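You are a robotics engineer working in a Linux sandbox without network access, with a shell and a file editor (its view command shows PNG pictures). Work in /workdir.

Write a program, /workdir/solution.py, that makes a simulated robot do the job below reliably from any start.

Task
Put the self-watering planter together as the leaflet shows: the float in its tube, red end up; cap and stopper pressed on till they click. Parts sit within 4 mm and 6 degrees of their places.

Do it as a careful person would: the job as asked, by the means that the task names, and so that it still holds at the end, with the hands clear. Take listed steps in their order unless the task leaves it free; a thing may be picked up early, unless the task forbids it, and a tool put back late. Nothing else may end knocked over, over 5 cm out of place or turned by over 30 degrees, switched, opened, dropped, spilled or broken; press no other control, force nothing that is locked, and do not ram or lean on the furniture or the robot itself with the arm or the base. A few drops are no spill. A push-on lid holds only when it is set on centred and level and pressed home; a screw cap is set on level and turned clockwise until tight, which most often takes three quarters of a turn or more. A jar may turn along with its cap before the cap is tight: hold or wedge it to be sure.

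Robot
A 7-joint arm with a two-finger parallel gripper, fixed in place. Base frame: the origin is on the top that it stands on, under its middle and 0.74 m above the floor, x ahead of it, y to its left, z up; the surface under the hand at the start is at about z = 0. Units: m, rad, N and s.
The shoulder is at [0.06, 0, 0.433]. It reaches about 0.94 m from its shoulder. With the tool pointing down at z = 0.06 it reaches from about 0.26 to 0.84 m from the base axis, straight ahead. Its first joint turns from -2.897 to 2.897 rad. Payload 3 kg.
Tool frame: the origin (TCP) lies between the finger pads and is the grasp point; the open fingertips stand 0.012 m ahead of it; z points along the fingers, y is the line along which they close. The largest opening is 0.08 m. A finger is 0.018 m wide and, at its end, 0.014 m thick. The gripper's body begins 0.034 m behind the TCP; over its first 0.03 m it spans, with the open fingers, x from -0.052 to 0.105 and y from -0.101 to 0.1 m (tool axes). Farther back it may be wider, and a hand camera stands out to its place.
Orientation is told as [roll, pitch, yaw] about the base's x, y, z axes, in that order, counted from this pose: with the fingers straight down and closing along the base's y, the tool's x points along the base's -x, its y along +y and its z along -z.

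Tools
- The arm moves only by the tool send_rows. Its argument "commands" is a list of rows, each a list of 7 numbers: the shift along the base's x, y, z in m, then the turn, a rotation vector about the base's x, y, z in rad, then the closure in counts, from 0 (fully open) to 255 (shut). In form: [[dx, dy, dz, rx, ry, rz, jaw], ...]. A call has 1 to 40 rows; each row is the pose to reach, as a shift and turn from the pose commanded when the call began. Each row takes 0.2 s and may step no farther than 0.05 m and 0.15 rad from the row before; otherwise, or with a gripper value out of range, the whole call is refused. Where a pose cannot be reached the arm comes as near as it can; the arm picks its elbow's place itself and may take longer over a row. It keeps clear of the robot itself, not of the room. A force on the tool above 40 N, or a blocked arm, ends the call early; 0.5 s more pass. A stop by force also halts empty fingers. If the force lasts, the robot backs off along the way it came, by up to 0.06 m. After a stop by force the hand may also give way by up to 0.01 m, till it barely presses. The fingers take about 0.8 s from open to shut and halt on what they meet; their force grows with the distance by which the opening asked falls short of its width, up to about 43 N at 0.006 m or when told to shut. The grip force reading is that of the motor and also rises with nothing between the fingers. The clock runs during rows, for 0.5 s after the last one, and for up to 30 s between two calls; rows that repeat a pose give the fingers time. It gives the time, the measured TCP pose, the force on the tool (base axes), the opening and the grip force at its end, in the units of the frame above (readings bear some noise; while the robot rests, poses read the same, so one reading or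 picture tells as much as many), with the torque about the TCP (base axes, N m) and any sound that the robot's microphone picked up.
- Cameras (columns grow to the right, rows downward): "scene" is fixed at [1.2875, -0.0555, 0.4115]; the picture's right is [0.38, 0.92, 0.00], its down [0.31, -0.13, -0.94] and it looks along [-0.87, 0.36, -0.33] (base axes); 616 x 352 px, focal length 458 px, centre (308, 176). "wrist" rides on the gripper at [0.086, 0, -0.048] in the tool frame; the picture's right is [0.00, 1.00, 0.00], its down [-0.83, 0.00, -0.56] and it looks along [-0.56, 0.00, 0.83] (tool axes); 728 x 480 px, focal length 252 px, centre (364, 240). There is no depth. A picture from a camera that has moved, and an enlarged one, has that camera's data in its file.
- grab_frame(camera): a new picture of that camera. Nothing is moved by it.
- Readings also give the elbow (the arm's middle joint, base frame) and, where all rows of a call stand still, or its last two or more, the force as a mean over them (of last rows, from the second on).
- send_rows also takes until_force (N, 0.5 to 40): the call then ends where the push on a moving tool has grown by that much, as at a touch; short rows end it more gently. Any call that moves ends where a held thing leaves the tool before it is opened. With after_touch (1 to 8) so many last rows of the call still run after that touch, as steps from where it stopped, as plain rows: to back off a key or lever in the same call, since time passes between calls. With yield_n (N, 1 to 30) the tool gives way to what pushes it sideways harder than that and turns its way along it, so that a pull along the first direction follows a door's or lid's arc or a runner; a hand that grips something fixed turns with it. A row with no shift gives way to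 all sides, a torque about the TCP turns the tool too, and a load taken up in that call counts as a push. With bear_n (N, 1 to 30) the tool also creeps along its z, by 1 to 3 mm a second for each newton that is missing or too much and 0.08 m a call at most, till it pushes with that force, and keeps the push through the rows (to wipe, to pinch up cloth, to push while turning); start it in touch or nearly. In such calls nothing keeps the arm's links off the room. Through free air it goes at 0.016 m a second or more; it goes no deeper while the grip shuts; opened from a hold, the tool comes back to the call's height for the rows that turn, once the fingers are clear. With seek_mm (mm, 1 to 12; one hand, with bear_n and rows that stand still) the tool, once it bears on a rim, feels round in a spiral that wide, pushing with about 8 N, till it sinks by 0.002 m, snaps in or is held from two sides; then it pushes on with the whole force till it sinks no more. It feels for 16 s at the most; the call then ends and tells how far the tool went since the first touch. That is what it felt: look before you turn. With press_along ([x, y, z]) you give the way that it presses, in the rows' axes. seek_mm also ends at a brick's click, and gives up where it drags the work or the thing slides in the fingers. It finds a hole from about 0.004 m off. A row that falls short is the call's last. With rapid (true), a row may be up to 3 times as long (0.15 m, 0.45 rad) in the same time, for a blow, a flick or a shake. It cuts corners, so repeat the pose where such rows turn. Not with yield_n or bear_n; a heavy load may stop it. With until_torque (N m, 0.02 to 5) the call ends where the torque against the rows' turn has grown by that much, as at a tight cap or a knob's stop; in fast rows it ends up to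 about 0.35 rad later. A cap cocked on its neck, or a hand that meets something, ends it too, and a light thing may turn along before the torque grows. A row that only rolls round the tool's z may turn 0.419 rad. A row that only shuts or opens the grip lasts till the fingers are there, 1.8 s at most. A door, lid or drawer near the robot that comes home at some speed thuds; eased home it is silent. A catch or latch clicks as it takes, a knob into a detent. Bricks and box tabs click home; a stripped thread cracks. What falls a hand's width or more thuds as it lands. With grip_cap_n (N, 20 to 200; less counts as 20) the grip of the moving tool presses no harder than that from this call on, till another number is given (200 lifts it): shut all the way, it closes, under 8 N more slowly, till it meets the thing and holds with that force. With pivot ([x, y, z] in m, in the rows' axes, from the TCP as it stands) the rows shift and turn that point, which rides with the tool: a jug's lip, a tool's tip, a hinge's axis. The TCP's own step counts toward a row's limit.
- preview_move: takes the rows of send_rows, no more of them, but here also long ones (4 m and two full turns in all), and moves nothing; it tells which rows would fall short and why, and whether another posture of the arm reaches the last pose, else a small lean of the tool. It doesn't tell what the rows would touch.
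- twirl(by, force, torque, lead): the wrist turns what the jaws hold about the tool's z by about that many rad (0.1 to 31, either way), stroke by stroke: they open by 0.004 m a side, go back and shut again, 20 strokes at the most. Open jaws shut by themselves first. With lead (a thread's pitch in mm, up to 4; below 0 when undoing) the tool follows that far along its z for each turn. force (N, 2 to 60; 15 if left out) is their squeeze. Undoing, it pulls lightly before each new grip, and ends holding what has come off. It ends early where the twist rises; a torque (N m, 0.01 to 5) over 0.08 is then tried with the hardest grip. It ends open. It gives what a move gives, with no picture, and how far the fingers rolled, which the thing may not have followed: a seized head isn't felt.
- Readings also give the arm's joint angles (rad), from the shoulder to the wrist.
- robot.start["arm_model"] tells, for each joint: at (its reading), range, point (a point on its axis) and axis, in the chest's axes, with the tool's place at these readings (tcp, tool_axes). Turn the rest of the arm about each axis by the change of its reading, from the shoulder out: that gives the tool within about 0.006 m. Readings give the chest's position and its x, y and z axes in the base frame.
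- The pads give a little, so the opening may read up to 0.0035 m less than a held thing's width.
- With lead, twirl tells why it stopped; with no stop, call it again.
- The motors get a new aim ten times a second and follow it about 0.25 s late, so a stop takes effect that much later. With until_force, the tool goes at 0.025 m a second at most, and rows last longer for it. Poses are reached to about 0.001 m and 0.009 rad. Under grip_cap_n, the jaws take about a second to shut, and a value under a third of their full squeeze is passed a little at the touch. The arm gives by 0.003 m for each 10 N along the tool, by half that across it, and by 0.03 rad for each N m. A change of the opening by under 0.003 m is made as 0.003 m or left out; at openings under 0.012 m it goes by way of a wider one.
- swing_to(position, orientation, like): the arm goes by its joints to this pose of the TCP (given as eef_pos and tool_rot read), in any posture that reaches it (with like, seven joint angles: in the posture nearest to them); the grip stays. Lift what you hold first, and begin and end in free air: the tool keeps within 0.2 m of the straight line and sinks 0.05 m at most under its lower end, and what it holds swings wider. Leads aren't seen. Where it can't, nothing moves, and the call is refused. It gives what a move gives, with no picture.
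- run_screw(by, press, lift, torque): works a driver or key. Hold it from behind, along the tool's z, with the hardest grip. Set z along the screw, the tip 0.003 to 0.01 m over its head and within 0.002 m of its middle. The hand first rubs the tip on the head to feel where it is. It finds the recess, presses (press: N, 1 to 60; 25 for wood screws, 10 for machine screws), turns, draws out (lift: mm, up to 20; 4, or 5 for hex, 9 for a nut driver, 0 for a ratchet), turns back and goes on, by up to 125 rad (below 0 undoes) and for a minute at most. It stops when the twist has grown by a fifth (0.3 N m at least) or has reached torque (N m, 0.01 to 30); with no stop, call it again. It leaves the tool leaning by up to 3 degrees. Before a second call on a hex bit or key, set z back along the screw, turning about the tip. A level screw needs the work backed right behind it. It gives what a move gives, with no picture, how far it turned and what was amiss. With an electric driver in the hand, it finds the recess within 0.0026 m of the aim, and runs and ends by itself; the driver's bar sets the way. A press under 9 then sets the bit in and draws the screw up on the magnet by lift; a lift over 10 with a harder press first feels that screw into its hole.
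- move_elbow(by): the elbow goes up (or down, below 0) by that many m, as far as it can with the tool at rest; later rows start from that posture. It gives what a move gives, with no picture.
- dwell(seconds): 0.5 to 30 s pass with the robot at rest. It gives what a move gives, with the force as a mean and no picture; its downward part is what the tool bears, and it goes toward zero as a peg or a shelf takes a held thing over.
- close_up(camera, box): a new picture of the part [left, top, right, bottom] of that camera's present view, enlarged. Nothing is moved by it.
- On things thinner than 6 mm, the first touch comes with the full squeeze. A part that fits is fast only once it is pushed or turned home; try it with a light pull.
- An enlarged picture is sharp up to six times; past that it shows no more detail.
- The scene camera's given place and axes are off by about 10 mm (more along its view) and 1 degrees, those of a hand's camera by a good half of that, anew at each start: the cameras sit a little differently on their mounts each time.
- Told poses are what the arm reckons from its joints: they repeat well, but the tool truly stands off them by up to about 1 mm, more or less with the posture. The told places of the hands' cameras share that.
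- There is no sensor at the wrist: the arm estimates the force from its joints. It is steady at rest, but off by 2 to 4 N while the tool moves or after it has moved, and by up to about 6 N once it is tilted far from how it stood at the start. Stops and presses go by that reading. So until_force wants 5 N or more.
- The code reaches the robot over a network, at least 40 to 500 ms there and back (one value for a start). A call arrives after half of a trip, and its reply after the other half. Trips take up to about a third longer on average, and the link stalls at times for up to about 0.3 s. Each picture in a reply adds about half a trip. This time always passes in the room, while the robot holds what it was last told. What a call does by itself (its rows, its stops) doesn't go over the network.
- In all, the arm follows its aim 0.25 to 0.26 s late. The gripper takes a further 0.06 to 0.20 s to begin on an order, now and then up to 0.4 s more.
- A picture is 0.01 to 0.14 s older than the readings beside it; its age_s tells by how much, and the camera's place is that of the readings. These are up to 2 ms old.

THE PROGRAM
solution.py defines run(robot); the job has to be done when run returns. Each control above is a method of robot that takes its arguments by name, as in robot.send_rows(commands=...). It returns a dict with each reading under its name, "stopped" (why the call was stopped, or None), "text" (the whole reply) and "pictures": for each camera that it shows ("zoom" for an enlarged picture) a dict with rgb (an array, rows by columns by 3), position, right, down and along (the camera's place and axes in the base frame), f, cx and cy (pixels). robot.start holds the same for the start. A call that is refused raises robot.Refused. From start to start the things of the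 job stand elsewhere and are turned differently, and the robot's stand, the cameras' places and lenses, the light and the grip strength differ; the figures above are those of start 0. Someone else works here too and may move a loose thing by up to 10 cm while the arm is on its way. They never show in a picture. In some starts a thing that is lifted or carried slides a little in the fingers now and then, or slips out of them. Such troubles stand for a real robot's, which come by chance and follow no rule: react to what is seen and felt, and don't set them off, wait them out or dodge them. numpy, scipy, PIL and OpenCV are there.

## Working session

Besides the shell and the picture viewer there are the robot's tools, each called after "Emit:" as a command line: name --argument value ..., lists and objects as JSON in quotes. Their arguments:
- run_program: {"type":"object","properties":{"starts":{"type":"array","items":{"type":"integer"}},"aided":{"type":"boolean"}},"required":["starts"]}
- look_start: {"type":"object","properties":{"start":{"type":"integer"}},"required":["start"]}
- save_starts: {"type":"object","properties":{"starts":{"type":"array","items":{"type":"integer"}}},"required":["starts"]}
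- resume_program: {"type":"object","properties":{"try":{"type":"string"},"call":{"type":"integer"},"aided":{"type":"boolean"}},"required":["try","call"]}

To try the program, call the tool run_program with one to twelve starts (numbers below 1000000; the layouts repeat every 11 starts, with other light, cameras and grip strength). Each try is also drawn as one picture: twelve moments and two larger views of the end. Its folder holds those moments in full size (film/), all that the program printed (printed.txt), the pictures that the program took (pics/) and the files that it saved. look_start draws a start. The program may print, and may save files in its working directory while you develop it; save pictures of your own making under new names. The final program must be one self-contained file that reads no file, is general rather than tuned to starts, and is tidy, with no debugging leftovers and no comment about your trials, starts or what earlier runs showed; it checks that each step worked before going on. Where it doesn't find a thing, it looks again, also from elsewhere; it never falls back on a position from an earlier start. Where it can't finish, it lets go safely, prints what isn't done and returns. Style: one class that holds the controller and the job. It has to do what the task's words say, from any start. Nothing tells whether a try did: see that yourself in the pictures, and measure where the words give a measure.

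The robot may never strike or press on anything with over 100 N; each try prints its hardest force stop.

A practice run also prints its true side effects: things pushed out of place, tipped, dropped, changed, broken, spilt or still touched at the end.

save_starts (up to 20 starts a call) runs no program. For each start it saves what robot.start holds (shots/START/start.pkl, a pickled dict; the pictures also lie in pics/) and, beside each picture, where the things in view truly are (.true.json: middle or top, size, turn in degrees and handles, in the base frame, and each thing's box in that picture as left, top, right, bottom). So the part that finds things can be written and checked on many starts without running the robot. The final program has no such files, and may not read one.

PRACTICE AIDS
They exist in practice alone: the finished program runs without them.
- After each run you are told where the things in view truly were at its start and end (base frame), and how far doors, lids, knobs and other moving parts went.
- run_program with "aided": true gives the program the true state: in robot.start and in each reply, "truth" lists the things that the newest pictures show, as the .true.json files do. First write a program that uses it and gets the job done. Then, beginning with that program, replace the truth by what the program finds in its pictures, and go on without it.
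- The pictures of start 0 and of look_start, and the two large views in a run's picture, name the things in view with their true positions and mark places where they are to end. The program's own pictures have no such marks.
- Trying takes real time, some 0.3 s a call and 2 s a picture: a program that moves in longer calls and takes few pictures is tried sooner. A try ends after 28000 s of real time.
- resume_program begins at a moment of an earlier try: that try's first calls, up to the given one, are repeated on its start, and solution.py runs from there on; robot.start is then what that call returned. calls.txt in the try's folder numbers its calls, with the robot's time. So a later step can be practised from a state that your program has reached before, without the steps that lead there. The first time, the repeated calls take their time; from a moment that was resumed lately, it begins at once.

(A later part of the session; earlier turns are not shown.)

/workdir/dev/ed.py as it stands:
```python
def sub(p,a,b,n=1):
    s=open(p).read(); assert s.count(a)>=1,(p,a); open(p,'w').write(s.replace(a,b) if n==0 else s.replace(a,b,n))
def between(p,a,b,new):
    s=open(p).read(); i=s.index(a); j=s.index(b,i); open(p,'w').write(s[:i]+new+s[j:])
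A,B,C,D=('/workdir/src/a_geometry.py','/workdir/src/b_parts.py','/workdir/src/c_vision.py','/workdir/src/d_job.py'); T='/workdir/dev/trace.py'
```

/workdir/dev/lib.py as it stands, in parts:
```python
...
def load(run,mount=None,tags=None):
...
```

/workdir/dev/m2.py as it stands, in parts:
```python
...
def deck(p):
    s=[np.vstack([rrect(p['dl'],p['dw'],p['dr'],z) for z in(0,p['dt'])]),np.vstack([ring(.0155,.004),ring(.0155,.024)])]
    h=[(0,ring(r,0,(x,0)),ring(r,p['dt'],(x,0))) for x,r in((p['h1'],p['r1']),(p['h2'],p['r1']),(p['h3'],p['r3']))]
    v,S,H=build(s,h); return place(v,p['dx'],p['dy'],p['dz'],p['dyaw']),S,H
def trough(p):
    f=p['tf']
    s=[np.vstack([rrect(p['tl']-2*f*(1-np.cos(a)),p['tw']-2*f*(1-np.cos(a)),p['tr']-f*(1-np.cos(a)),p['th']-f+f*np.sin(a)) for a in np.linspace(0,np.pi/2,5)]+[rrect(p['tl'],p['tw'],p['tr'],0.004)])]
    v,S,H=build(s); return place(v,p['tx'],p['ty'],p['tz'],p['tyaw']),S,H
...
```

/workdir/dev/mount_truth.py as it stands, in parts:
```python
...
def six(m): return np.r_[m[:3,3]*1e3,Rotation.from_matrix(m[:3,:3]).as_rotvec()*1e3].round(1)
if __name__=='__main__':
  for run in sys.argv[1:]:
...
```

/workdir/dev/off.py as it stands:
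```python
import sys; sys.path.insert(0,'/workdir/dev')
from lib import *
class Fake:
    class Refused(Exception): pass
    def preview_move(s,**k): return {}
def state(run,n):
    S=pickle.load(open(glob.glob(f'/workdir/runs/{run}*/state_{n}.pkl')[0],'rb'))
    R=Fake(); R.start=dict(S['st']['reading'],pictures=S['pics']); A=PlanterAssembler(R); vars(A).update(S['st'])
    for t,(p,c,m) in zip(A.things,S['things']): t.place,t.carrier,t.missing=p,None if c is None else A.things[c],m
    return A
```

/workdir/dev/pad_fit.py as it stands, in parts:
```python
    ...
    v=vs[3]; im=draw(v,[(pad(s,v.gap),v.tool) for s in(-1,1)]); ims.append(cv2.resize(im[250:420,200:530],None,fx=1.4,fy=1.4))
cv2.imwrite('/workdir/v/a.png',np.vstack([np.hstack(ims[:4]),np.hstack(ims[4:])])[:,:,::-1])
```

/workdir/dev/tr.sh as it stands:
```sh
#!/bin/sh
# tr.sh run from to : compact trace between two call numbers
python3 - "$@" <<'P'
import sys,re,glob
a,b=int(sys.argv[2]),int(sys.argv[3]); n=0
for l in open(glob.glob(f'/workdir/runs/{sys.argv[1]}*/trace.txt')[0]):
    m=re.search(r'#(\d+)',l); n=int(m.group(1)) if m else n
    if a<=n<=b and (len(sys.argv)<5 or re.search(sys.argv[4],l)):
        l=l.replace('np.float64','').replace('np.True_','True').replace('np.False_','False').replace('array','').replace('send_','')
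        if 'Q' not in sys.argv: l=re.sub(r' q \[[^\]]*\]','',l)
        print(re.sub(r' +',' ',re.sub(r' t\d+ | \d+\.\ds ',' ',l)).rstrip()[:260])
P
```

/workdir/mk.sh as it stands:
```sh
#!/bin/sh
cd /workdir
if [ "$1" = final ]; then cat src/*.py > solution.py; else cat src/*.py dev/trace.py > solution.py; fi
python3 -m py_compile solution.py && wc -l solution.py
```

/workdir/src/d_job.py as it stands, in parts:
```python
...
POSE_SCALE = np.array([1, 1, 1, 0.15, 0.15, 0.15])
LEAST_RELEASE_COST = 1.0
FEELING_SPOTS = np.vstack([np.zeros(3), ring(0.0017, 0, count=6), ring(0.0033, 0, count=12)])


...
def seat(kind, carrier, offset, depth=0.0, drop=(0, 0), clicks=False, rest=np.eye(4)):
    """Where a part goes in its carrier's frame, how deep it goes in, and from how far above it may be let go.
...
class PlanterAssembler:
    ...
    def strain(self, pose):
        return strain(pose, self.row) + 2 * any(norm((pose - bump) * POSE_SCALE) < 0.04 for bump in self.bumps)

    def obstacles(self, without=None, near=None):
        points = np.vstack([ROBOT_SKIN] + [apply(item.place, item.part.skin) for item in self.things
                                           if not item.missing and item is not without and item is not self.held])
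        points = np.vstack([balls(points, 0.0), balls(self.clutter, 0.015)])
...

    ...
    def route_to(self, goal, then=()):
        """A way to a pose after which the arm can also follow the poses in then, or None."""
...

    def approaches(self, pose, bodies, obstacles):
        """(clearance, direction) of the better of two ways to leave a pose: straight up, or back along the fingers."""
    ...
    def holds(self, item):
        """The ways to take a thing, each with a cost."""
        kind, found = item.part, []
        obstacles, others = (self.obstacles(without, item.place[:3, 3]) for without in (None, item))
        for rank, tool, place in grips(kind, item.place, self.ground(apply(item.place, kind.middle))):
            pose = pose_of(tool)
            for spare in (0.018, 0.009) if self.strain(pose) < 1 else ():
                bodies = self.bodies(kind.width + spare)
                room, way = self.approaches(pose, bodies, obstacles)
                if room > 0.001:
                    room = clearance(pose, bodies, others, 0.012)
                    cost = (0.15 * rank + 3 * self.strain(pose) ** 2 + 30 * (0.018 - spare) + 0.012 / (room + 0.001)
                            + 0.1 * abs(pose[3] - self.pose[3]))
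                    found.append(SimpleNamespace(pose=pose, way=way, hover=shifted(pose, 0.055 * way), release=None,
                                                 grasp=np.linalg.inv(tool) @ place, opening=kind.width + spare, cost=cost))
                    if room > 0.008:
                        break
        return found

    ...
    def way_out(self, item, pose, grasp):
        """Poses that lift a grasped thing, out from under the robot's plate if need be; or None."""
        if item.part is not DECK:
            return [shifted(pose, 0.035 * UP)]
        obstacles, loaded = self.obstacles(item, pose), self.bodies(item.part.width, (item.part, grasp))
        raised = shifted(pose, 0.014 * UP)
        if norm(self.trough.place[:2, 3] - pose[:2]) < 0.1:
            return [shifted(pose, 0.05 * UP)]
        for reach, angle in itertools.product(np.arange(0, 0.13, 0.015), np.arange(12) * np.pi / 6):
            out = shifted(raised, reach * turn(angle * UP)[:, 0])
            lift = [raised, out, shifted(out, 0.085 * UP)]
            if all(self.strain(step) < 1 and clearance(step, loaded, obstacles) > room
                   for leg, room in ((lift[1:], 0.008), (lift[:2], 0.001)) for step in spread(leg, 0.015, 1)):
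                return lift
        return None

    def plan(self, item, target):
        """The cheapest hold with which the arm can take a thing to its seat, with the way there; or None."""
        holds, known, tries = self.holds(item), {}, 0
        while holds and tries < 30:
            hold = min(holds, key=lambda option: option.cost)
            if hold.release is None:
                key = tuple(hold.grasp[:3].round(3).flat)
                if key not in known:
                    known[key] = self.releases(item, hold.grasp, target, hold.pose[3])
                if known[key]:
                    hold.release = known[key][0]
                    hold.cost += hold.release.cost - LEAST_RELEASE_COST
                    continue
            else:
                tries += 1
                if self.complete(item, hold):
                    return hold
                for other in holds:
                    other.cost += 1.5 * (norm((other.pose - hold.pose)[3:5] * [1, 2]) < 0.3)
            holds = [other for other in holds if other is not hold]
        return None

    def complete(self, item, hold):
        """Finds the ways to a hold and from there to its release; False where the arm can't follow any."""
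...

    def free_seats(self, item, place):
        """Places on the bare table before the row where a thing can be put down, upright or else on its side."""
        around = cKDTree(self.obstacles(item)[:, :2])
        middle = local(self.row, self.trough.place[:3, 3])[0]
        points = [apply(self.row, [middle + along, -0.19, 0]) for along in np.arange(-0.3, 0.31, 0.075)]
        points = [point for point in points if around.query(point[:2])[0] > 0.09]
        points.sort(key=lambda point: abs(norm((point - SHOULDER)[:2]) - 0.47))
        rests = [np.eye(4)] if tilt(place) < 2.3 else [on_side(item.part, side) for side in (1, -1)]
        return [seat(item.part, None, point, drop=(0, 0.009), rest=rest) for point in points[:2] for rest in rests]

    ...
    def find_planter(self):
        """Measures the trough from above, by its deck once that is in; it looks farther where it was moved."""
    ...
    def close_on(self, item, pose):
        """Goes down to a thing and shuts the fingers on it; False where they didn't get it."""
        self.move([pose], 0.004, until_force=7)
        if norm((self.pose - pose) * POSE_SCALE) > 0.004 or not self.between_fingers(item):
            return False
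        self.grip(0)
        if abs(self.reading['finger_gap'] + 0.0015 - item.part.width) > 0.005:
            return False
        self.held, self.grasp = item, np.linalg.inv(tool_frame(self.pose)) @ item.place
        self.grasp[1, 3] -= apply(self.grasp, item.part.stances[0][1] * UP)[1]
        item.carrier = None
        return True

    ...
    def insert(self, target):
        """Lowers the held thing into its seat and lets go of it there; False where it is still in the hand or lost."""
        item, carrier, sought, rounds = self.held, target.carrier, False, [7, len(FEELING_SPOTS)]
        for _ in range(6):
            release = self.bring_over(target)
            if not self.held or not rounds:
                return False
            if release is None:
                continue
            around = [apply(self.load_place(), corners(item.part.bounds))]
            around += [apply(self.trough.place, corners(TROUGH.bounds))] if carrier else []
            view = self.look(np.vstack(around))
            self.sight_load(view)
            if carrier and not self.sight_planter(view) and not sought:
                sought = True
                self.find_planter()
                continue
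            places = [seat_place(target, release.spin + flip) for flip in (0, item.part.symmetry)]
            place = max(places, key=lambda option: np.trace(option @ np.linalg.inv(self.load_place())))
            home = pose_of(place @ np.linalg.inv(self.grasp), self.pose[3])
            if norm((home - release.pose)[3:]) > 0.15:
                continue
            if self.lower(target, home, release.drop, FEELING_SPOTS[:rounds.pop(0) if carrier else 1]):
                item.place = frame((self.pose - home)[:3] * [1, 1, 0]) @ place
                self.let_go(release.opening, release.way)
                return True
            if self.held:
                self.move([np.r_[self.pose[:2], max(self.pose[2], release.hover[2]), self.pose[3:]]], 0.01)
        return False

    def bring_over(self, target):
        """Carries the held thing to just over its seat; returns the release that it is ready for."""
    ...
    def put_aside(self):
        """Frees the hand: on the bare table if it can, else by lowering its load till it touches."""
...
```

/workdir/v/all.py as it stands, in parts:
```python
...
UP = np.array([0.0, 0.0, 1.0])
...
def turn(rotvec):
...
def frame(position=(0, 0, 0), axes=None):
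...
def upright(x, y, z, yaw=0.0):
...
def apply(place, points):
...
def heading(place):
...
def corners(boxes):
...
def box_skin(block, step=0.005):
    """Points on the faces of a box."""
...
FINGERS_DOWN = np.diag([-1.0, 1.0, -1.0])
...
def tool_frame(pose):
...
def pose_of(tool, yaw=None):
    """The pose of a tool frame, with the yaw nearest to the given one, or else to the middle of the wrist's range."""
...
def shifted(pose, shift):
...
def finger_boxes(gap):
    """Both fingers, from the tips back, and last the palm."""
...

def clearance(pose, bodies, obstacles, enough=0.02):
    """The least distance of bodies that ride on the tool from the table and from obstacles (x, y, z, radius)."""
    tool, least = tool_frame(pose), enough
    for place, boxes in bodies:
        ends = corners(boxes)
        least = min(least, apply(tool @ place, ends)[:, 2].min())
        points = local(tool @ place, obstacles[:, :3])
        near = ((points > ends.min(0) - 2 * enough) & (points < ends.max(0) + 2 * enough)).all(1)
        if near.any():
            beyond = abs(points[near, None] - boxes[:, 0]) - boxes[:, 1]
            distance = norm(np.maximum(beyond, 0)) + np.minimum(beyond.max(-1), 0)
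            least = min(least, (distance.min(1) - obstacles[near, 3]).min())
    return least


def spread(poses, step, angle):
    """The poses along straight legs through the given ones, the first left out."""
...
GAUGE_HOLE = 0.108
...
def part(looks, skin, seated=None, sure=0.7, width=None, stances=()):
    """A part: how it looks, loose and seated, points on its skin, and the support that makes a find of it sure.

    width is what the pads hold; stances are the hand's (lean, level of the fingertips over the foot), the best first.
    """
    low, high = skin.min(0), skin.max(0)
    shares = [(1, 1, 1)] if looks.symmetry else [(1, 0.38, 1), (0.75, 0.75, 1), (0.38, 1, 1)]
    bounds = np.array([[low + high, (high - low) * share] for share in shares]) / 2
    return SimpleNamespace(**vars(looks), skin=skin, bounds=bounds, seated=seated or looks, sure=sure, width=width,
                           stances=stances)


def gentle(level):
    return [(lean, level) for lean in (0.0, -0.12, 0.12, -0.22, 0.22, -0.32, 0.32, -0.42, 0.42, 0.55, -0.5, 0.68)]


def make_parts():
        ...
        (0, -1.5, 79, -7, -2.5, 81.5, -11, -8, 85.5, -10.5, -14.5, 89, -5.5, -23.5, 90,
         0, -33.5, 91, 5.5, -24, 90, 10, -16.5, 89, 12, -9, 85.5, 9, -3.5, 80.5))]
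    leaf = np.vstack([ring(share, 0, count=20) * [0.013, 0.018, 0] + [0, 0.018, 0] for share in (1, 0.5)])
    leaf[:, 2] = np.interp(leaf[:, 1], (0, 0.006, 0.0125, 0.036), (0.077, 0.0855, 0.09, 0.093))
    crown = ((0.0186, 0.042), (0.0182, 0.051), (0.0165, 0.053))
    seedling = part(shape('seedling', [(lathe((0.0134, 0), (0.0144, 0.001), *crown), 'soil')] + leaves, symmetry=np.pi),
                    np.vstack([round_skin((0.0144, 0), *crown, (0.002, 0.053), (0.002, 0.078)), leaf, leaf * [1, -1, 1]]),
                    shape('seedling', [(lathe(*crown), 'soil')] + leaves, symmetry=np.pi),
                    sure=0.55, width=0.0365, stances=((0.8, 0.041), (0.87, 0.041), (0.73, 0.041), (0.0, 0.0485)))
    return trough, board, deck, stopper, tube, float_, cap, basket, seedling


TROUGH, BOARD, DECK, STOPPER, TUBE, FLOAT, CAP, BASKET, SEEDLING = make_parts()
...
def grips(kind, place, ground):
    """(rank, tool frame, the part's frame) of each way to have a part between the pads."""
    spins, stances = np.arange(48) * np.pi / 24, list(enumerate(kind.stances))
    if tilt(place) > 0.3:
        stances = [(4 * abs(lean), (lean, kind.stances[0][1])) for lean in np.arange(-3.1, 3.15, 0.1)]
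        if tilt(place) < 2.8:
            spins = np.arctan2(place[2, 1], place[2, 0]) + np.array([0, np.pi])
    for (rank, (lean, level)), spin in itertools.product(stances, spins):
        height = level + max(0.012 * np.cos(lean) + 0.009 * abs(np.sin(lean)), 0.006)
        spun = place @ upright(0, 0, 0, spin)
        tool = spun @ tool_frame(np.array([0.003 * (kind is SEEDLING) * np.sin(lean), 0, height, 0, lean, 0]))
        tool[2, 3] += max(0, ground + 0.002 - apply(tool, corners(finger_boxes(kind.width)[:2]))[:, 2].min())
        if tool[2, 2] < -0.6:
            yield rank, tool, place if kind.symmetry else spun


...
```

View /workdir/runs/010_start8/film.png

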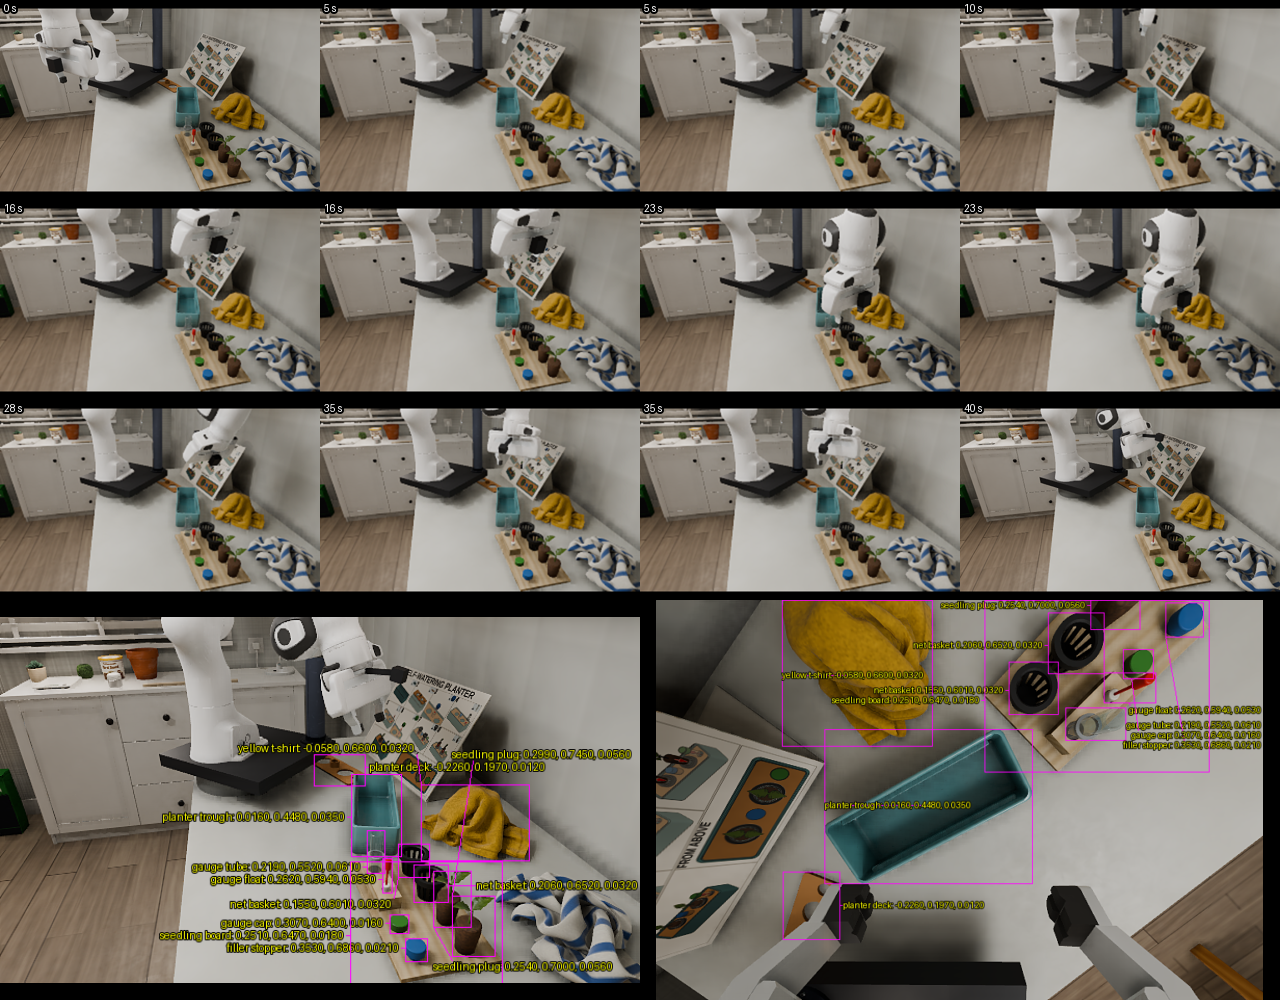

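```bash
cd /workdir && python3 - <<'E'
import sys; sys.path.insert(0,'dev')
from off import *
import json
for s in (8,19):
    for t in json.load(open(f'shots/{s}/pics/000_scene.true.json'))['things']: 
        if 'deck' in t['name'] or 'trough' in t['name']: print(s,t)
L=pickle.load(open('runs/010_start8/log.pkl','rb'))
for e in L: print(e['tag'],list(e['pics']),np.round(e['pos'],2),np.round(e['rot'],2))
E
```

```text
8 {'name': 'planter trough', 'centre': [0.016, 0.448, 0.035], 'size': [0.27, 0.1, 0.07], 'yaw': 28.0, 'tilt': 0, 'foot_top_z': [0.0, 0.07], 'box': [338, 151, 386, 230]}
8 {'name': 'planter deck', 'centre': [-0.226, 0.197, 0.012], 'size': [0.256, 0.086, 0.024], 'yaw': 66.0, 'tilt': 0, 'foot_top_z': [0.0, 0.024], 'box': [302, 132, 351, 162]}
19 {'name': 'planter trough', 'centre': [0.016, 0.448, 0.035], 'size': [0.27, 0.1, 0.07], 'yaw': 28.0, 'tilt': 0, 'foot_top_z': [0.0, 0.07], 'box': [224, 175, 317, 251]}
19 {'name': 'planter deck', 'centre': [-0.226, 0.197, 0.012], 'size': [0.256, 0.086, 0.024], 'yaw': 66.0, 'tilt': 0, 'foot_top_z': [0.0, 0.024], 'box': [153, 179, 225, 201]}
start ['scene', 'wrist'] [0.48 0.3  0.28] [0. 0. 0.]
ov0a ['wrist'] [0.02 0.44 0.34] [-0.    0.3   1.67]
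ov0b ['wrist'] [-0.02  0.44  0.34] [-0.    0.3   1.67]
ov1a ['wrist'] [-0.12  0.34  0.34] [0.   0.21 2.15]
ov1b ['wrist'] [-0.12  0.34  0.34] [0.01 0.21 2.15]
ov2a ['wrist'] [0.31 0.59 0.34] [0.   0.22 1.14]
ov2b ['wrist'] [0.28 0.61 0.34] [0.   0.22 1.14]
board0 ['wrist'] [0.26 0.72 0.19] [-0.01  0.46  2.4 ]
tube0 ['zoom'] [0.26 0.72 0.19] [-0.01  0.46  2.4 ]
board1 ['wrist'] [0.29 0.65 0.19] [0.02 0.01 1.21]
tube1 ['zoom'] [0.29 0.65 0.19] [0.02 0.01 1.21]
tr0 ['wrist'] [0.08 0.49 0.27] [-0.    0.31  0.2 ]
tr1 ['wrist'] [0.04 0.55 0.25] [-0.02  0.56  1.88]
tr2 ['wrist'] [0.09 0.49 0.26] [ 0.01  0.12 -3.09]
tr3 ['wrist'] [0.06 0.45 0.26] [-0.01  0.42 -1.6 ]
```

```bash
cd /workdir && python3 - <<'E'
exec(open('dev/ed.py').read())
sub(B,'''stances are the hand's (lean, level of the fingertips over the foot), the best first.''','''stances are the hand's (cost, lean, level of the fingertips over the foot).''')
sub(B,'''    return [(lean, level) for lean in (0.0, -0.12, 0.12, -0.22, 0.22, -0.32, 0.32, -0.42, 0.42, 0.55, -0.5, 0.68)]''',
'''    leans = (0.0, -0.12, 0.12, -0.22, 0.22, -0.32, 0.32, -0.42, 0.42, 0.55, -0.5, 0.68)
    return [(0.15 * rank, lean, level) for rank, lean in enumerate(leans)]''')
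sub(B,'''sure=0.55, width=0.0365, stances=((0.8, 0.041), (0.87, 0.041), (0.73, 0.041), (0.0, 0.0485)))''',
'''sure=0.55, width=0.0365,
                    stances=((0, 0.8, 0.041), (0.15, 0.87, 0.041), (0.3, 0.73, 0.041), (4, 0.0, 0.0485)))''')
sub(B,'''    """(rank, tool frame''','''    """(cost, tool frame''')
sub(B,'''list(enumerate(kind.stances))''','''kind.stances''')
sub(B,'''[(4 * abs(lean), (lean, kind.stances[0][1])) for lean''','''[(0.6 * abs(lean), lean, kind.stances[0][2]) for lean''')
sub(B,'''for (rank, (lean, level)), spin in''','''for (cost, lean, level), spin in''')
sub(B,'''yield rank, tool''','''yield cost, tool''')
sub(D,'for rank, tool, place in grips(','for price, tool, place in grips(')
sub(D,'cost = (0.15 * rank + 3','cost = (price + 3')
sub(D,'item.part.stances[0][1] * UP','item.part.stances[0][2] * UP')
sub(D,'''            if self.held:
                self.put_aside()
        return item if''','''            if self.held:
                self.put_aside()
            if goal is target:
                self.find_planter()
        return item if''')
E
./mk.sh
```

```text
1540 solution.py
```

Emit:
run_program --starts '[8,7,2]' --aided true

```text
start 8: the program ran to its end; ended at 50 s after 29 calls; force stops 0; side effects: none; picture: runs/020_start8/film.png
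truly, at the start (base frame, m): planter trough middle [0.016, 0.448, 0.035], turned 28.0 degrees; planter deck middle [-0.226, 0.197, 0.012], turned 66.0 degrees; gauge tube middle [0.219, 0.552, 0.061], turned 45.0 degrees; gauge float middle [0.262, 0.594, 0.053], turned 45.0 degrees; net basket middle [0.155, 0.601, 0.032], turned 45.0 degrees; seedling plug middle [0.254, 0.7, 0.056], turned 45.0 degrees; net basket middle [0.206, 0.652, 0.032], turned 45.0 degrees; seedling plug middle [0.299, 0.745, 0.056], turned 45.0 degrees; filler stopper middle [0.353, 0.686, 0.021], turned 45.0 degrees; gauge cap middle [0.307, 0.64, 0.016], turned 45.0 degrees
truly, at the end (base frame, m): planter trough middle [0.016, 0.448, 0.035], turned 28.0 degrees; planter deck middle [-0.226, 0.197, 0.012], turned 66.0 degrees; gauge tube middle [0.219, 0.552, 0.061], turned 45.0 degrees; gauge float middle [0.262, 0.594, 0.053], turned 45.0 degrees; net basket middle [0.155, 0.601, 0.032], turned 45.0 degrees; seedling plug middle [0.254, 0.7, 0.056], turned 45.0 degrees; net basket middle [0.206, 0.652, 0.032], turned 45.0 degrees; seedling plug middle [0.299, 0.745, 0.056], turned 45.0 degrees; filler stopper middle [0.353, 0.686, 0.021], turned 45.0 degrees; gauge cap middle [0.307, 0.64, 0.016], turned 45.0 degrees; yellow t-shirt middle [-0.058, 0.66, 0.032], its own corners (two of the hem, then the upper outer ends) [[0.001, 0.608, 0.001], [-0.056, 0.652, 0.001], [-0.024, 0.765, 0.001], [-0.074, 0.567, 0.001]], the middle of its top edge [-0.102, 0.735, 0.005], 20% lying open; planter leaflet middle [-0.358, 0.409, 0.133], turned 52.0 degrees; seedling board middle [0.251, 0.647, 0.018], turned 45.0 degrees
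Not done: the deck is not in its place, nor is what follows it in the leaflet.

start 7: the program ran to its end; ended at 396 s after 183 calls; force stops 0; side effects: none; picture: runs/020_start7/film.png
truly, at the start (base frame, m): planter trough middle [0.305, 0.265, 0.035], turned -13.0 degrees; planter deck middle [0.007, 0.274, 0.012], turned 7.0 degrees; gauge tube middle [0.545, 0.235, 0.061], turned 0.0 degrees; gauge float middle [0.605, 0.235, 0.053], turned 0.0 degrees; net basket middle [0.535, 0.315, 0.032], turned 0.0 degrees; seedling plug middle [0.675, 0.315, 0.056], turned 0.0 degrees; net basket middle [0.607, 0.315, 0.032], turned 0.0 degrees; seedling plug middle [0.738, 0.315, 0.056], turned 0.0 degrees; filler stopper middle [0.735, 0.235, 0.021], turned 0.0 degrees; gauge cap middle [0.67, 0.235, 0.016], turned 0.0 degrees; seedling board middle [0.635, 0.28, 0.018], turned 0.0 degrees
truly, at the end (base frame, m): planter trough middle [0.305, 0.265, 0.035], turned -13.0 degrees; planter deck middle [0.306, 0.265, 0.07], turned -13.0 degrees; gauge tube middle [0.412, 0.241, 0.062], turned 3.0 degrees; gauge float middle [0.412, 0.242, 0.058], turned -5.0 degrees; net basket middle [0.361, 0.252, 0.051], turned 24.0 degrees; seedling plug middle [0.361, 0.252, 0.079], turned -12.0 degrees; net basket middle [0.251, 0.277, 0.051], turned 10.0 degrees; seedling plug middle [0.252, 0.277, 0.079], turned -13.0 degrees; filler stopper middle [0.306, 0.265, 0.084], turned 2.0 degrees; gauge cap middle [0.412, 0.241, 0.111], turned 2.0 degrees; yellow t-shirt middle [0.426, 0.508, 0.032], its own corners (two of the hem, then the upper outer ends) [[0.431, 0.429, 0.001], [0.422, 0.501, 0.001], [0.524, 0.557, 0.001], [0.349, 0.453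, 0.001]], the middle of its top edge [0.448, 0.592, 0.005], 20% lying open; planter leaflet middle [-0.015, 0.529, 0.133], turned -7.0 degrees

start 2: the program ran to its end; ended at 394 s after 191 calls; force stops 0; side effects: none; picture: runs/020_start2/film.png
truly, at the start (base frame, m): planter trough middle [0.423, 0.297, 0.035], turned -3.0 degrees; planter deck middle [0.12, 0.291, 0.012], turned -18.0 degrees; gauge tube middle [0.645, 0.235, 0.061], turned 0.0 degrees; gauge float middle [0.705, 0.235, 0.053], turned 0.0 degrees; net basket middle [0.635, 0.315, 0.032], turned 0.0 degrees; seedling plug middle [0.775, 0.315, 0.056], turned 0.0 degrees; net basket middle [0.707, 0.315, 0.032], turned 0.0 degrees; seedling plug middle [0.838, 0.315, 0.056], turned 0.0 degrees; filler stopper middle [0.835, 0.235, 0.021], turned 0.0 degrees; gauge cap middle [0.77, 0.235, 0.016], turned 0.0 degrees
truly, at the end (base frame, m): planter trough middle [0.423, 0.297, 0.035], turned -3.0 degrees; planter deck middle [0.424, 0.296, 0.07], turned -3.0 degrees; gauge tube middle [0.532, 0.291, 0.062], turned -3.0 degrees; gauge float middle [0.532, 0.29, 0.058], turned -5.0 degrees; net basket middle [0.479, 0.293, 0.051], turned 5.0 degrees; seedling plug middle [0.48, 0.293, 0.079], turned -2.0 degrees; net basket middle [0.368, 0.299, 0.051], turned 4.0 degrees; seedling plug middle [0.367, 0.298, 0.079], turned -3.0 degrees; filler stopper middle [0.424, 0.296, 0.084], turned 20.0 degrees; gauge cap middle [0.532, 0.291, 0.111], turned -2.0 degrees; planter leaflet middle [0.165, 0.531, 0.133], turned 6.0 degrees; yellow t-shirt middle [0.526, 0.508, 0.032], its own corners (two of the hem, then the upper outer ends) [[0.53, 0.429, 0.001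], [0.522, 0.501, 0.001], [0.624, 0.557, 0.001], [0.449, 0.453, 0.001]], the middle of its top edge [0.548, 0.592, 0.005], 20% lying open
```

```bash
cd /workdir && dev/tr.sh 020_start8 0 30 | grep -v off | cut -c1-190; cat > dev/map.py <<'E'
from off import *
def draw_map(A,extra=(),hands=(),out='/workdir/v/a.png',x0=-0.5,y1=0.75,s=900,size=(720,900)):
    im=np.full((*size,3),255,'u1'); px=lambda p:(int((p[0]-x0)*s),int((y1-p[1])*s))
    for g in np.arange(-0.5,1,0.1):
        cv2.line(im,px((g,-1)),px((g,1)),(230,230,230)); cv2.line(im,px((-1,g)),px((1,g)),(230,230,230))
        cv2.putText(im,'%.1f'%g,(px((g,0))[0],12),0,0.4,(0,0,0)); cv2.putText(im,'%.1f'%g,(0,px((0,g))[1]),0,0.4,(0,0,0))
    for p in sorted(A.obstacles().tolist(),key=lambda p:p[2]): cv2.circle(im,px(p),max(1,int(p[3]*s*0.3)),(int(max(0,255-p[2]*1500)),100,int(min(255,p[2]*1500))),-1)
    for pts,c in extra:
        for p in pts: cv2.circle(im,px(p),1,c,-1)
    for pose,bodies in hands:
        for pl,boxes in bodies:
            for b in boxes:
                P=np.array([px(p) for p in apply(tool_frame(pose)@pl,corners(b[None]))]); cv2.polylines(im,[cv2.convexHull(P)],True,(0,150,0))
    cv2.imwrite(out,im)
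if __name__=='__main__':
    A=state('020_start8',27); draw_map(A)
E
ls runs/020_start8; python3 dev/map.py
```

```text
 #1 [0.475 0.295 0.281] [0. 0. 0.] gap 0.0799 F [0.0, 0.0, 0.0]
 #4 [0.066 0.453 0.343] [0. 0.4 0. ] gap 0.0799 F [-0.2, 0.6, 0.3]
 #6 [0.066 0.413 0.342] [-0. 0.4 0. ] gap 0.0799 F [-1.5, 0.9, -0.6]
study #7 [0.8, -2.0, 0.1, 'stopper', 'cap', 'basket', 'seedling', 'seedling']
 #9 [-0.096 0.304 0.324] [ 0.52 0.6 -0. ] gap 0.0799 F [-0.7, 0.0, 1.5]
 #11 [-0.075 0.27 0.324] [ 0.52 0.6 -0. ] gap 0.0799 F [-2.4, 0.3, -0.4]
study #12 [1.4, -3.7, 3.1, 'stopper', 'cap', 'basket', 'seedling', 'seedling']
 #14 [0.277 0.666 0.343] [-0. 0.4 -0. ] gap 0.0799 F [-1.9, 0.2, -0.5]
 #16 [0.277 0.626 0.344] [-0. 0.4 0. ] gap 0.0799 F [-0.9, -0.1, -0.5]
study #17 [1.3, -3.6, 3.0, 'seedling']
 #19 [0.28 0.636 0.343] [ 2.37 0.07 -0. ] gap 0.0799 F [-1.3, -1.0, -0.1]
 #20 [0.28 0.637 0.23 ] [2.88 0. 0. ] gap 0.0799 F [-2.2, 0.1, 0.4]
study #21 [1.6, -3.7, 3.1]
 #23 [0.236 0.588 0.223] [-1.83 0.4 0. ] gap 0.0799 F [-0.9, 0.2, 0.6]
study #24 [1.6, -3.8, 3.1]
survey #24
 trough@[0.016 0.447 0.035] err[ 0.3 -1.5 0. ] dyaw-0.4 tilt0.0/0
 deck@[-0.226 0.196 0.012] err[-0.2 -1.2 0. ] dyaw-0.3 tilt0.0/0
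 stopper@[0.354 0.685 0.021] err[ 0.8 -0.8 -0. ] tilt0.0/0
 cap@[0.308 0.639 0.016] err[ 0.9 -0.5 0.1] tilt0.0/0
 float@[0.262 0.593 0.053] err[ 0.3 -0.6 0. ] tilt0.0/0
 board@[0.251 0.646 0.018] err[ 0.1 -0.8 -0. ] dyaw0.1 tilt0.0/0
 tube@[0.22 0.551 0.061] err[ 0.8 -1.2 0. ] tilt0.0/0
 basket@[0.156 0.6 0.032] err[ 1.3 -0.6 -0.1] tilt0.0/0
 basket@[0.207 0.651 0.032] err[ 1.2 -0.9 -0. ] tilt0.0/0
 seedling@[0.299 0.744 0.056] err[ 0.2 -1.2 0.2] dyaw0.0 tilt0.0/0
 seedling@[0.255 0.699 0.056] err[ 0.6 -0.5 0.2] dyaw0.2 tilt0.0/0
 #26 [-0.012 0.393 0.243] [-2.1 0.4 -0. ] gap 0.0799 F [-0.4, 1.2, 0.2]
find_planter #27 (True, 'trough@[0.016 0.447 0.035] err[ 0.4 -0.9 0. ] dyaw0.0 tilt0.0/0')
STEP #27 deck
plan #27 ('deck', None)
plan #27 ('deck', None)
plan #27 ('deck', None)
pick #27 (False, 'deck', '')
plan #27 ('deck', None)
plan #27 ('deck', None)
plan #27 ('deck', None)
pick #27 (False, 'deck', '')
 #29 [-0.015 0.393 0.282] [-2.1 0.4 0. ] gap 0.0799 F [-0.6, -0.2, -0.2]
calls.txt
film
film.png
log.pkl
pics
printed.txt
solution.py
state_27.pkl
trace.txt
```

View /workdir/v/a.png

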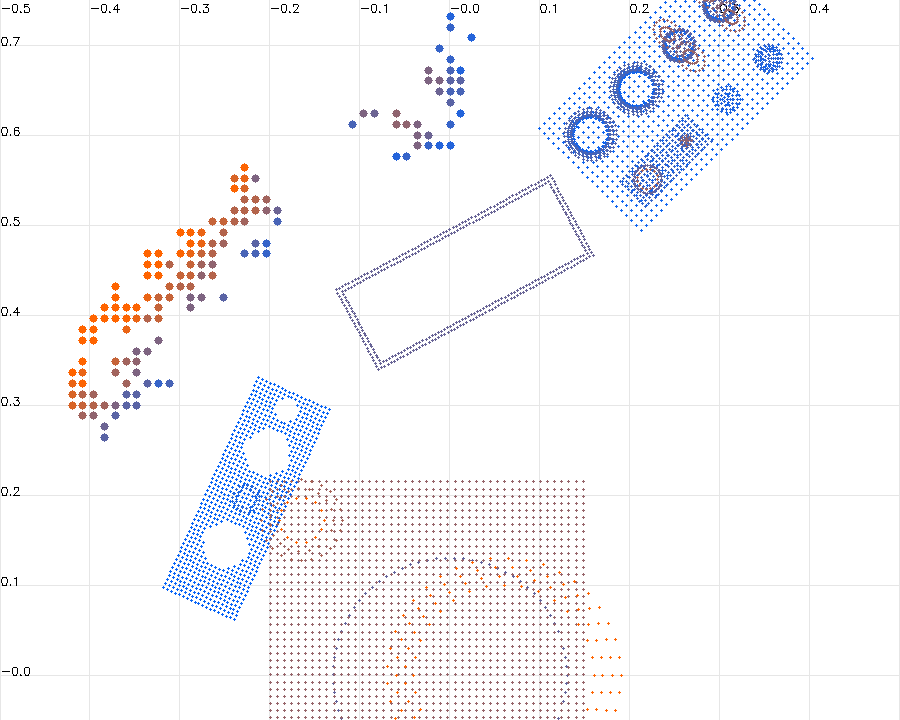

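```bash
cd /workdir && cat > dev/t11.py <<'E'
from off import *
A=state('020_start8',27); tg=seat(DECK,A.trough,(0,0,0.058),0.012)
print(heading(A.trough.place),heading(A.deck.place))
for y in (0.33,0.30,0.28,0.265,0.25):
    row=[]
    for x in (-0.24,-0.2,-0.16,-0.12,-0.08,-0.04,0.0,0.04):
        A.deck.place=upright(x,y,0,0.5); t=time.time(); H=A.holds(A.deck)
        row.append('%3d/%4.1f'%(len(H),min([h.cost for h in H],default=0)))
    print(y,*row,round(time.time()-t,1))
E
python3 dev/t11.py
```

```text
0.4891087120981493 1.1466028504336219
0.33   6/ 6.3  50/ 3.7  68/ 3.3  52/ 2.6   8/ 4.4  38/ 2.2  66/ 1.8 114/ 1.6 8.0
0.3   0/ 0.0  62/ 3.6  42/ 3.3  12/ 4.6  36/ 2.0  58/ 1.5  28/ 2.0  60/ 2.0 6.4
0.28   0/ 0.0  48/ 3.7  36/ 3.7  18/ 3.4   8/ 3.2   0/ 0.0   4/ 4.8  54/ 1.4 6.1
0.265   0/ 0.0  36/ 4.0  38/ 3.8  26/ 3.5  10/ 4.1   0/ 0.0  20/ 3.6  54/ 2.0 6.3
0.25   0/ 0.0  10/ 5.2  22/ 4.1  14/ 3.9   8/ 4.4  22/ 3.6  24/ 3.3  46/ 3.0 5.8
```

```bash
cd /workdir && python3 - <<'E'
exec(open('dev/ed.py').read())
s=open(B).read()
s+='''

def rim_grips(place):
    """Tool frames that pinch the lying deck beside its gauge hole, with the edge of one fingertip in that hole."""
    for lean, side, spin in itertools.product((0.45, -0.4, 0.55, 0.68), (-1, 1), (0, np.pi)):
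        tool = tool_frame(np.array([0, 0, 0, spin, lean, 0]))
        tool[:3, 3] = [GAUGE_HOLE, side * 0.0275, 0.0028] - apply(tool, [-0.0055 * np.sign(lean), 0, 0.012])
        yield place @ tool
'''
open(B,'w').write(s)
sub(D,'''                tries += 1
                if self.complete(item, hold):
''','''                tries, hold.target = tries + 1, target
                if self.complete(item, hold):
''')
sub(D,'''    def free_seats(self''','''    def tows(self):
        """Ways to drag the deck over the table by its rim, with how much room its neck has after them."""
        place, bodies = self.deck.place, self.bodies(TOW_OPENING)
        others = self.obstacles(self.deck, place[:3, 3])
        high = cKDTree(others[others[:, 2] > 0.04, :2])
        for tool in rim_grips(place):
            pose, grasp = pose_of(tool), np.linalg.inv(tool) @ place
            room, way = self.approaches(pose, bodies, others)
            if self.strain(pose) > 1 or room < 0.0005:
                continue
            for angle, swing in itertools.product(np.arange(16) * np.pi / 8, (0, -2, 2, -4, 4)):
                for reach in np.arange(0.02, 0.2, 0.02):
                    end = pose + reach * np.array([np.cos(angle), np.sin(angle), 0, swing, 0, 0])
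                    if self.strain(end) > 1 or clearance(end, [*bodies, (grasp, DECK.bounds)], others, floor=False) < 0.006:
                        break
                    neck = apply(tool_frame(end), grasp[:3, 3])
                    gain = min(high.query(neck[:2])[0], 0.09) - 0.03 * self.strain(pose_of(frame(neck, FINGERS_DOWN)))
                    yield SimpleNamespace(pose=pose, way=way, hover=shifted(pose, 0.055 * way), lift=[end], grasp=grasp,
                                          opening=TOW_OPENING, target=None, gain=gain)

    def plan_tow(self, target):
        """A tow after which the deck can be taken to its seat, or else the one that frees it most; or None."""
        place, tried, found = self.deck.place, [], None
        for tow in sorted(self.tows(), key=lambda option: -option.gain):
            end = tool_frame(tow.lift[-1]) @ tow.grasp
            if len(tried) < 8 and all(abs(end - other)[:2, [0, 3]].max(0) @ [0.1, 1] > 0.03 for other in tried):
                tried.append(end)
                tow.route = self.route_to(tow.hover, [tow.pose, *tow.lift])
                self.deck.place = end
                enough = tow.route and self.plan(self.deck, target)
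                self.deck.place = place
                if enough:
                    return tow
                found = found or tow.route and tow
        return found

    def plans(self, item, target):
        """Holds for a thing: to take it to its seat, else to bring it to where it can be taken better."""
        yield self.plan(item, target)
        if not item.carrier:
            yield from (self.plan(item, aside) for aside in self.free_seats(item, item.place))
        if item is self.deck and item.place[2, 3] < 0.003:
            yield self.plan_tow(target)

    def free_seats(self''')
sub(D,'''LEAST_RELEASE_COST = 1.0
''','''LEAST_RELEASE_COST = 1.0
TOW_OPENING = 0.041
''')
sub(A,'''def clearance(pose, bodies, obstacles, enough=0.02):''','''def clearance(pose, bodies, obstacles, enough=0.02, floor=True):''')
sub(A,'''        least = min(least, apply(tool @ place, ends)[:, 2].min())''','''        if floor:
            least = min(least, apply(tool @ place, ends)[:, 2].min())''')
E
cat > dev/t11.py <<'E'
from map import *
A=state('020_start8',27); tg=seat(DECK,A.trough,(0,0,0.058),0.012)
for tool in rim_grips(A.deck.place):
    p=pose_of(tool); print(p,round(A.strain(p),2),round(clearance(p,A.bodies(0.041),A.obstacles(A.deck),floor=False),4),round(clearance(p,A.bodies(0.041),A.obstacles()),4))
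t=time.time(); T=sorted(A.tows(),key=lambda o:-o.gain); print(len(T),time.time()-t)
for o in T[:8]: print(o.pose,o.lift[-1],round(o.gain,3),(tool_frame(o.lift[-1])@o.grasp)[:3,3])
E
python3 dev/t11.py
```

```text
[-0.157  0.283  0.016  1.147  0.45   0.   ] 0.43 -0.0056 -0.0056
[-0.157  0.283  0.016  4.288  0.45   0.   ] 1.73 -0.0469 -0.0469
[-0.207  0.306  0.016  1.147  0.45   0.   ] 0.67 -0.0046 -0.0046
[-0.207  0.305  0.016  4.288  0.45   0.   ] 1.85 -0.0136 -0.0136
[-0.157  0.283  0.016  1.147 -0.4   -0.   ] 1.65 -0.0442 -0.0442
[-0.157  0.283  0.016  4.288 -0.4    0.   ] 0.5 -0.0103 -0.0103
[-0.207  0.306  0.016  1.147 -0.4   -0.   ] 1.78 -0.0136 -0.0136
[-0.207  0.305  0.016  4.288 -0.4    0.   ] 0.73 -0.0009 -0.0009
[-0.156  0.284  0.016  1.147  0.55   0.   ] 0.3 0.002 0.001
[-0.157  0.281  0.016  4.288  0.55   0.   ] 1.9 -0.0469 -0.0469
[-0.206  0.307  0.016  1.147  0.55   0.   ] 0.54 -0.0069 -0.0069
[-0.208  0.304  0.016  4.288  0.55   0.   ] 1.99 -0.015 -0.015
[-0.155  0.286  0.016  1.147  0.68   0.   ] 0.13 -0.0038 -0.0038
[-0.158  0.28   0.016  4.288  0.68   0.   ] 2.11 -0.0417 -0.0417
[-0.206  0.308  0.016  1.147  0.68   0.   ] 0.38 -0.0108 -0.0108
[-0.208  0.303  0.016  4.288  0.68   0.   ] 2.17 -0.0171 -0.0171
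5 0.2929103374481201
[-0.156  0.284  0.016  1.147  0.55   0.   ] [-0.175  0.292  0.016  1.067  0.55   0.   ] -0.01 [-0.252  0.209  0.   ]
[-0.156  0.284  0.016  1.147  0.55   0.   ] [-0.17   0.298  0.016  1.067  0.55   0.   ] -0.011 [-0.247  0.216  0.   ]
[-0.156  0.284  0.016  1.147  0.55   0.   ] [-0.175  0.292  0.016  1.107  0.55   0.   ] -0.014 [-0.248  0.206  0.   ]
[-0.156  0.284  0.016  1.147  0.55   0.   ] [-0.175  0.292  0.016  1.147  0.55   0.   ] -0.019 [-0.245  0.203  0.   ]
[-0.156  0.284  0.016  1.147  0.55   0.   ] [-0.175  0.292  0.016  1.187  0.55   0.   ] -0.023 [-0.241  0.201  0.   ]
```

```bash
cd /workdir && cat > dev/t12.py <<'E'
from map import *
A=state('020_start8',27); others=A.obstacles(A.deck,A.deck.place[:3,3]); allo=A.obstacles(None,A.deck.place[:3,3])
res=[]
for hole,z in ((0.108,0),(0.056,1)):
 H=apply(A.deck.place,[hole,0,0.0028])
 for yaw,lean,gap,side in itertools.product(np.arange(24)*np.pi/12,(-0.4,-0.3,-0.2,0.2,0.3,0.4,0.5,0.6,0.7,0.8),(0.0,) if z else (0.035,0.05,0.075),(0,) if z else (-1,1)):
    tool=tool_frame(np.array([0,0,0,yaw,lean,0])); tool[:3,3]=H-apply(tool,[-0.0055*np.sign(lean),side*(gap/2+0.007),0.012])
    p=pose_of(tool)
    if A.strain(p)>1: continue
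    c=clearance(p,A.bodies(gap),others,floor=False)
    if c>0.004 and clearance(p,A.bodies(gap),allo,floor=False)>0.0005: res.append((c,hole,p,gap,side))
res.sort(key=lambda r:-r[0]); print(len(res))
for c,hole,p,gap,side in res[:40]:
    R=[]
    for a in np.arange(-1,5)*np.pi/8:
        r=0
        while r<0.3 and A.strain(q:=shifted(p,(r+.01)*turn(a*UP)[:,0]))<1 and clearance(q,A.bodies(gap),others,floor=False)>0.004: r+=.01
        R.append(round(r*100))
    print(round(c,4),hole,p[3:5],gap,side,round(A.strain(p),2),R)
E
python3 dev/t12.py
```

```text
13
0.0128 0.108 [0.262 0.4  ] 0.075 -1 0.53 [2, 1, 1, 1, 1, 0]
0.0127 0.108 [0.262 0.5  ] 0.05 -1 0.41 [1, 1, 1, 1, 1, 2]
0.0121 0.108 [0.262 0.5  ] 0.075 -1 0.39 [1, 0, 0, 0, 1, 0]
0.0097 0.108 [0.262 0.4  ] 0.05 -1 0.55 [2, 2, 1, 1, 2, 2]
0.0091 0.108 [0.262 0.3  ] 0.075 -1 0.67 [3, 2, 2, 2, 1, 1]
0.0089 0.108 [0.262 0.3  ] 0.05 -1 0.69 [0, 3, 2, 2, 3, 2]
0.0071 0.108 [0.262 0.6  ] 0.035 -1 0.27 [0, 0, 0, 0, 0, 1]
0.0071 0.108 [0.262 0.6  ] 0.05 -1 0.27 [0, 0, 0, 0, 0, 1]
0.0068 0.108 [0.  0.3] 0.05 -1 0.92 [0, 0, 0, 0, 0, 4]
0.0068 0.108 [0.  0.3] 0.075 -1 0.89 [0, 0, 0, 0, 0, 3]
0.0065 0.108 [0.262 0.6  ] 0.075 -1 0.25 [0, 0, 0, 0, 0, 0]
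0.0054 0.108 [0.262 0.5  ] 0.035 -1 0.42 [0, 1, 1, 1, 1, 2]
0.0041 0.108 [0.262 0.4  ] 0.035 -1 0.56 [0, 1, 2, 2, 2, 3]
```

```bash
cd /workdir && cat > dev/t12.py <<'E'
from map import *
A=state('020_start8',27); others=A.obstacles(A.deck,A.deck.place[:3,3]); allo=A.obstacles(None,A.deck.place[:3,3])
res=[]; gap=0.08; bod=A.bodies(gap)
H=apply(A.deck.place,[0.108,0,0.001]); t=time.time()
for yaw,lean,roll in itertools.product(np.arange(36)*np.pi/18,np.arange(-0.45,0.95,0.15),(-.6,-.45,-.3,-.15,.15,.3,.45,.6)):
    tool=tool_frame(np.array([0,0,0,yaw,lean,roll])); tips=apply(tool,corners(finger_boxes(gap)[:2])); low=tips[:,2].min()
    sk=apply(tool,np.vstack([box_skin(b,0.002) for b in finger_boxes(gap)[:2]])); sec=sk[sk[:,2]<low+0.004]
    tool[:3,3]=H-np.r_[(sec.max(0)+sec.min(0))[:2]/2,low]
    p=pose_of(tool)
    if A.strain(p)>1: continue
    c=clearance(p,bod,others,floor=False)
    if c>0.006 and clearance(p,bod,allo)>0.0005:
      R=[]
      for a in np.arange(-1,6)*np.pi/8:
        r=0
        while r<0.3 and A.strain(q:=shifted(p,(r+.02)*turn(a*UP)[:,0]))<1 and clearance(q,bod,others,floor=False)>0.006: r+=.02
        R.append(round(r*100))
      res.append((c,p,R))
print(len(res),time.time()-t)
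for key in (lambda r:-max(r[2][:3]),lambda r:-max(r[2][4:])):
  for c,p,R in sorted(res,key=key)[:12]: print(round(c,4),p[3:],round(A.strain(p),2),R)
E
python3 dev/t12.py
```

```text
119 8.567972660064697
0.0113 [ 4.712 -0.15  -0.3  ] 0.93 [8, 0, 0, 0, 2, 2, 0]
0.0111 [ 4.712 -0.15  -0.45 ] 0.77 [6, 0, 0, 0, 0, 0, 0]
0.0186 [ 4.712  0.    -0.45 ] 0.95 [4, 6, 0, 0, 0, 2, 2]
0.0107 [ 0.698  0.15  -0.6  ] 0.95 [0, 2, 4, 4, 4, 2, 0]
0.0107 [0.698 0.3   0.3  ] 0.77 [0, 4, 2, 4, 2, 0, 0]
0.0111 [0.873 0.3   0.45 ] 0.74 [0, 4, 4, 4, 4, 2, 2]
0.0108 [1.047 0.15  0.45 ] 0.9 [0, 2, 4, 4, 4, 2, 2]
0.0184 [1.047 0.3   0.45 ] 0.69 [2, 4, 4, 2, 2, 2, 0]
0.0119 [1.047 0.45  0.45 ] 0.47 [4, 2, 2, 0, 0, 0, 0]
0.0084 [ 4.538 -0.3   -0.3  ] 0.75 [4, 2, 0, 0, 0, 0, 0]
0.02 [ 4.538 -0.15  -0.45 ] 0.81 [4, 2, 2, 0, 0, 0, 2]
0.0135 [ 4.538 -0.15  -0.3  ] 0.93 [4, 4, 2, 2, 2, 0, 0]
0.01 [2.618 0.15  0.6  ] 0.63 [0, 0, 0, 0, 0, 0, 6]
0.0062 [0.   0.3  0.15] 0.94 [0, 0, 0, 0, 0, 2, 4]
0.0107 [ 0.698  0.15  -0.6  ] 0.95 [0, 2, 4, 4, 4, 2, 0]
0.0076 [ 0.698  0.3   -0.45 ] 0.7 [0, 0, 2, 2, 2, 4, 2]
0.0111 [0.873 0.3   0.45 ] 0.74 [0, 4, 4, 4, 4, 2, 2]
0.0108 [1.047 0.15  0.45 ] 0.9 [0, 2, 4, 4, 4, 2, 2]
0.0065 [2.094 0.45  0.45 ] 0.66 [0, 0, 0, 0, 0, 2, 4]
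0.0114 [2.443 0.3   0.6  ] 0.61 [0, 0, 0, 0, 0, 0, 4]
0.0061 [2.618 0.3   0.45 ] 0.94 [0, 2, 2, 2, 2, 4, 2]
0.0124 [2.618 0.45  0.45 ] 0.99 [2, 2, 2, 2, 4, 0, 0]
0.0095 [2.793 0.15  0.6  ] 0.71 [0, 0, 0, 0, 0, 2, 4]
0.0109 [ 4.363 -0.15  -0.6  ] 0.77 [0, 0, 0, 0, 0, 0, 4]
```

```bash
cd /workdir && python3 - <<'E'
exec(open('dev/ed.py').read())
sub(D,'''        for reach, angle in itertools.product(np.arange(0, 0.13, 0.015), np.arange(12) * np.pi / 6):
            out = shifted(raised, reach * turn(angle * UP)[:, 0])
''','''        for reach, swing, angle in itertools.product(np.arange(0, 0.13, 0.015), (0, -0.4, 0.4), np.arange(12) * np.pi / 6):
            out = raised + [reach * np.cos(angle), reach * np.sin(angle), 0, swing, 0, 0]
''')
sub(D,'''for step in spread(leg, 0.015, 1)):''','''for step in spread(leg, 0.015, 0.1)):''')
E
cat > dev/t11.py <<'E'
from map import *
A=state('020_start8',27); tg=seat(DECK,A.trough,(0,0,0.058),0.012)
for x,y,yaw in ((-0.21,0.24,1.2),(-0.215,0.255,1.25),(-0.2,0.255,1.15),(-0.21,0.27,1.3),(-0.2,0.28,1.3),(-0.22,0.28,1.35),(-0.19,0.24,1.05),(-0.17,0.23,0.9)):
    A.deck.place=upright(x,y,0,yaw); t=time.time(); H=A.holds(A.deck); h=H and A.plan(A.deck,tg)
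    print(x,y,yaw,len(H),round(min([h.cost for h in H],default=0),1),h and (h.pose,round(h.cost,1),(h.lift[1]-h.lift[0])[:4]),round(time.time()-t,1),flush=True)
E
python3 dev/t11.py
```

```text
-0.21 0.24 1.2 0 0 [] 0.6
-0.215 0.255 1.25 2 8.2 None 1.2
-0.2 0.255 1.15 18 4.7 (array([-0.2  ,  0.255,  0.022,  4.684, -0.42 ,  0.   ]), np.float64(10.3), array([-0.015,  0.026,  0.   , -0.4  ])) 7.4
-0.21 0.27 1.3 14 4.1 None 10.0
-0.2 0.28 1.3 50 3.7 (array([-0.2  ,  0.28 ,  0.022,  4.442, -0.5  ,  0.   ]), np.float64(10.7), array([-0.013,  0.008,  0.   , -0.4  ])) 17.8
-0.22 0.28 1.35 12 4.4 None 9.1
-0.19 0.24 1.05 0 0 [] 0.8
-0.17 0.23 0.9 0 0 [] 1.0
```

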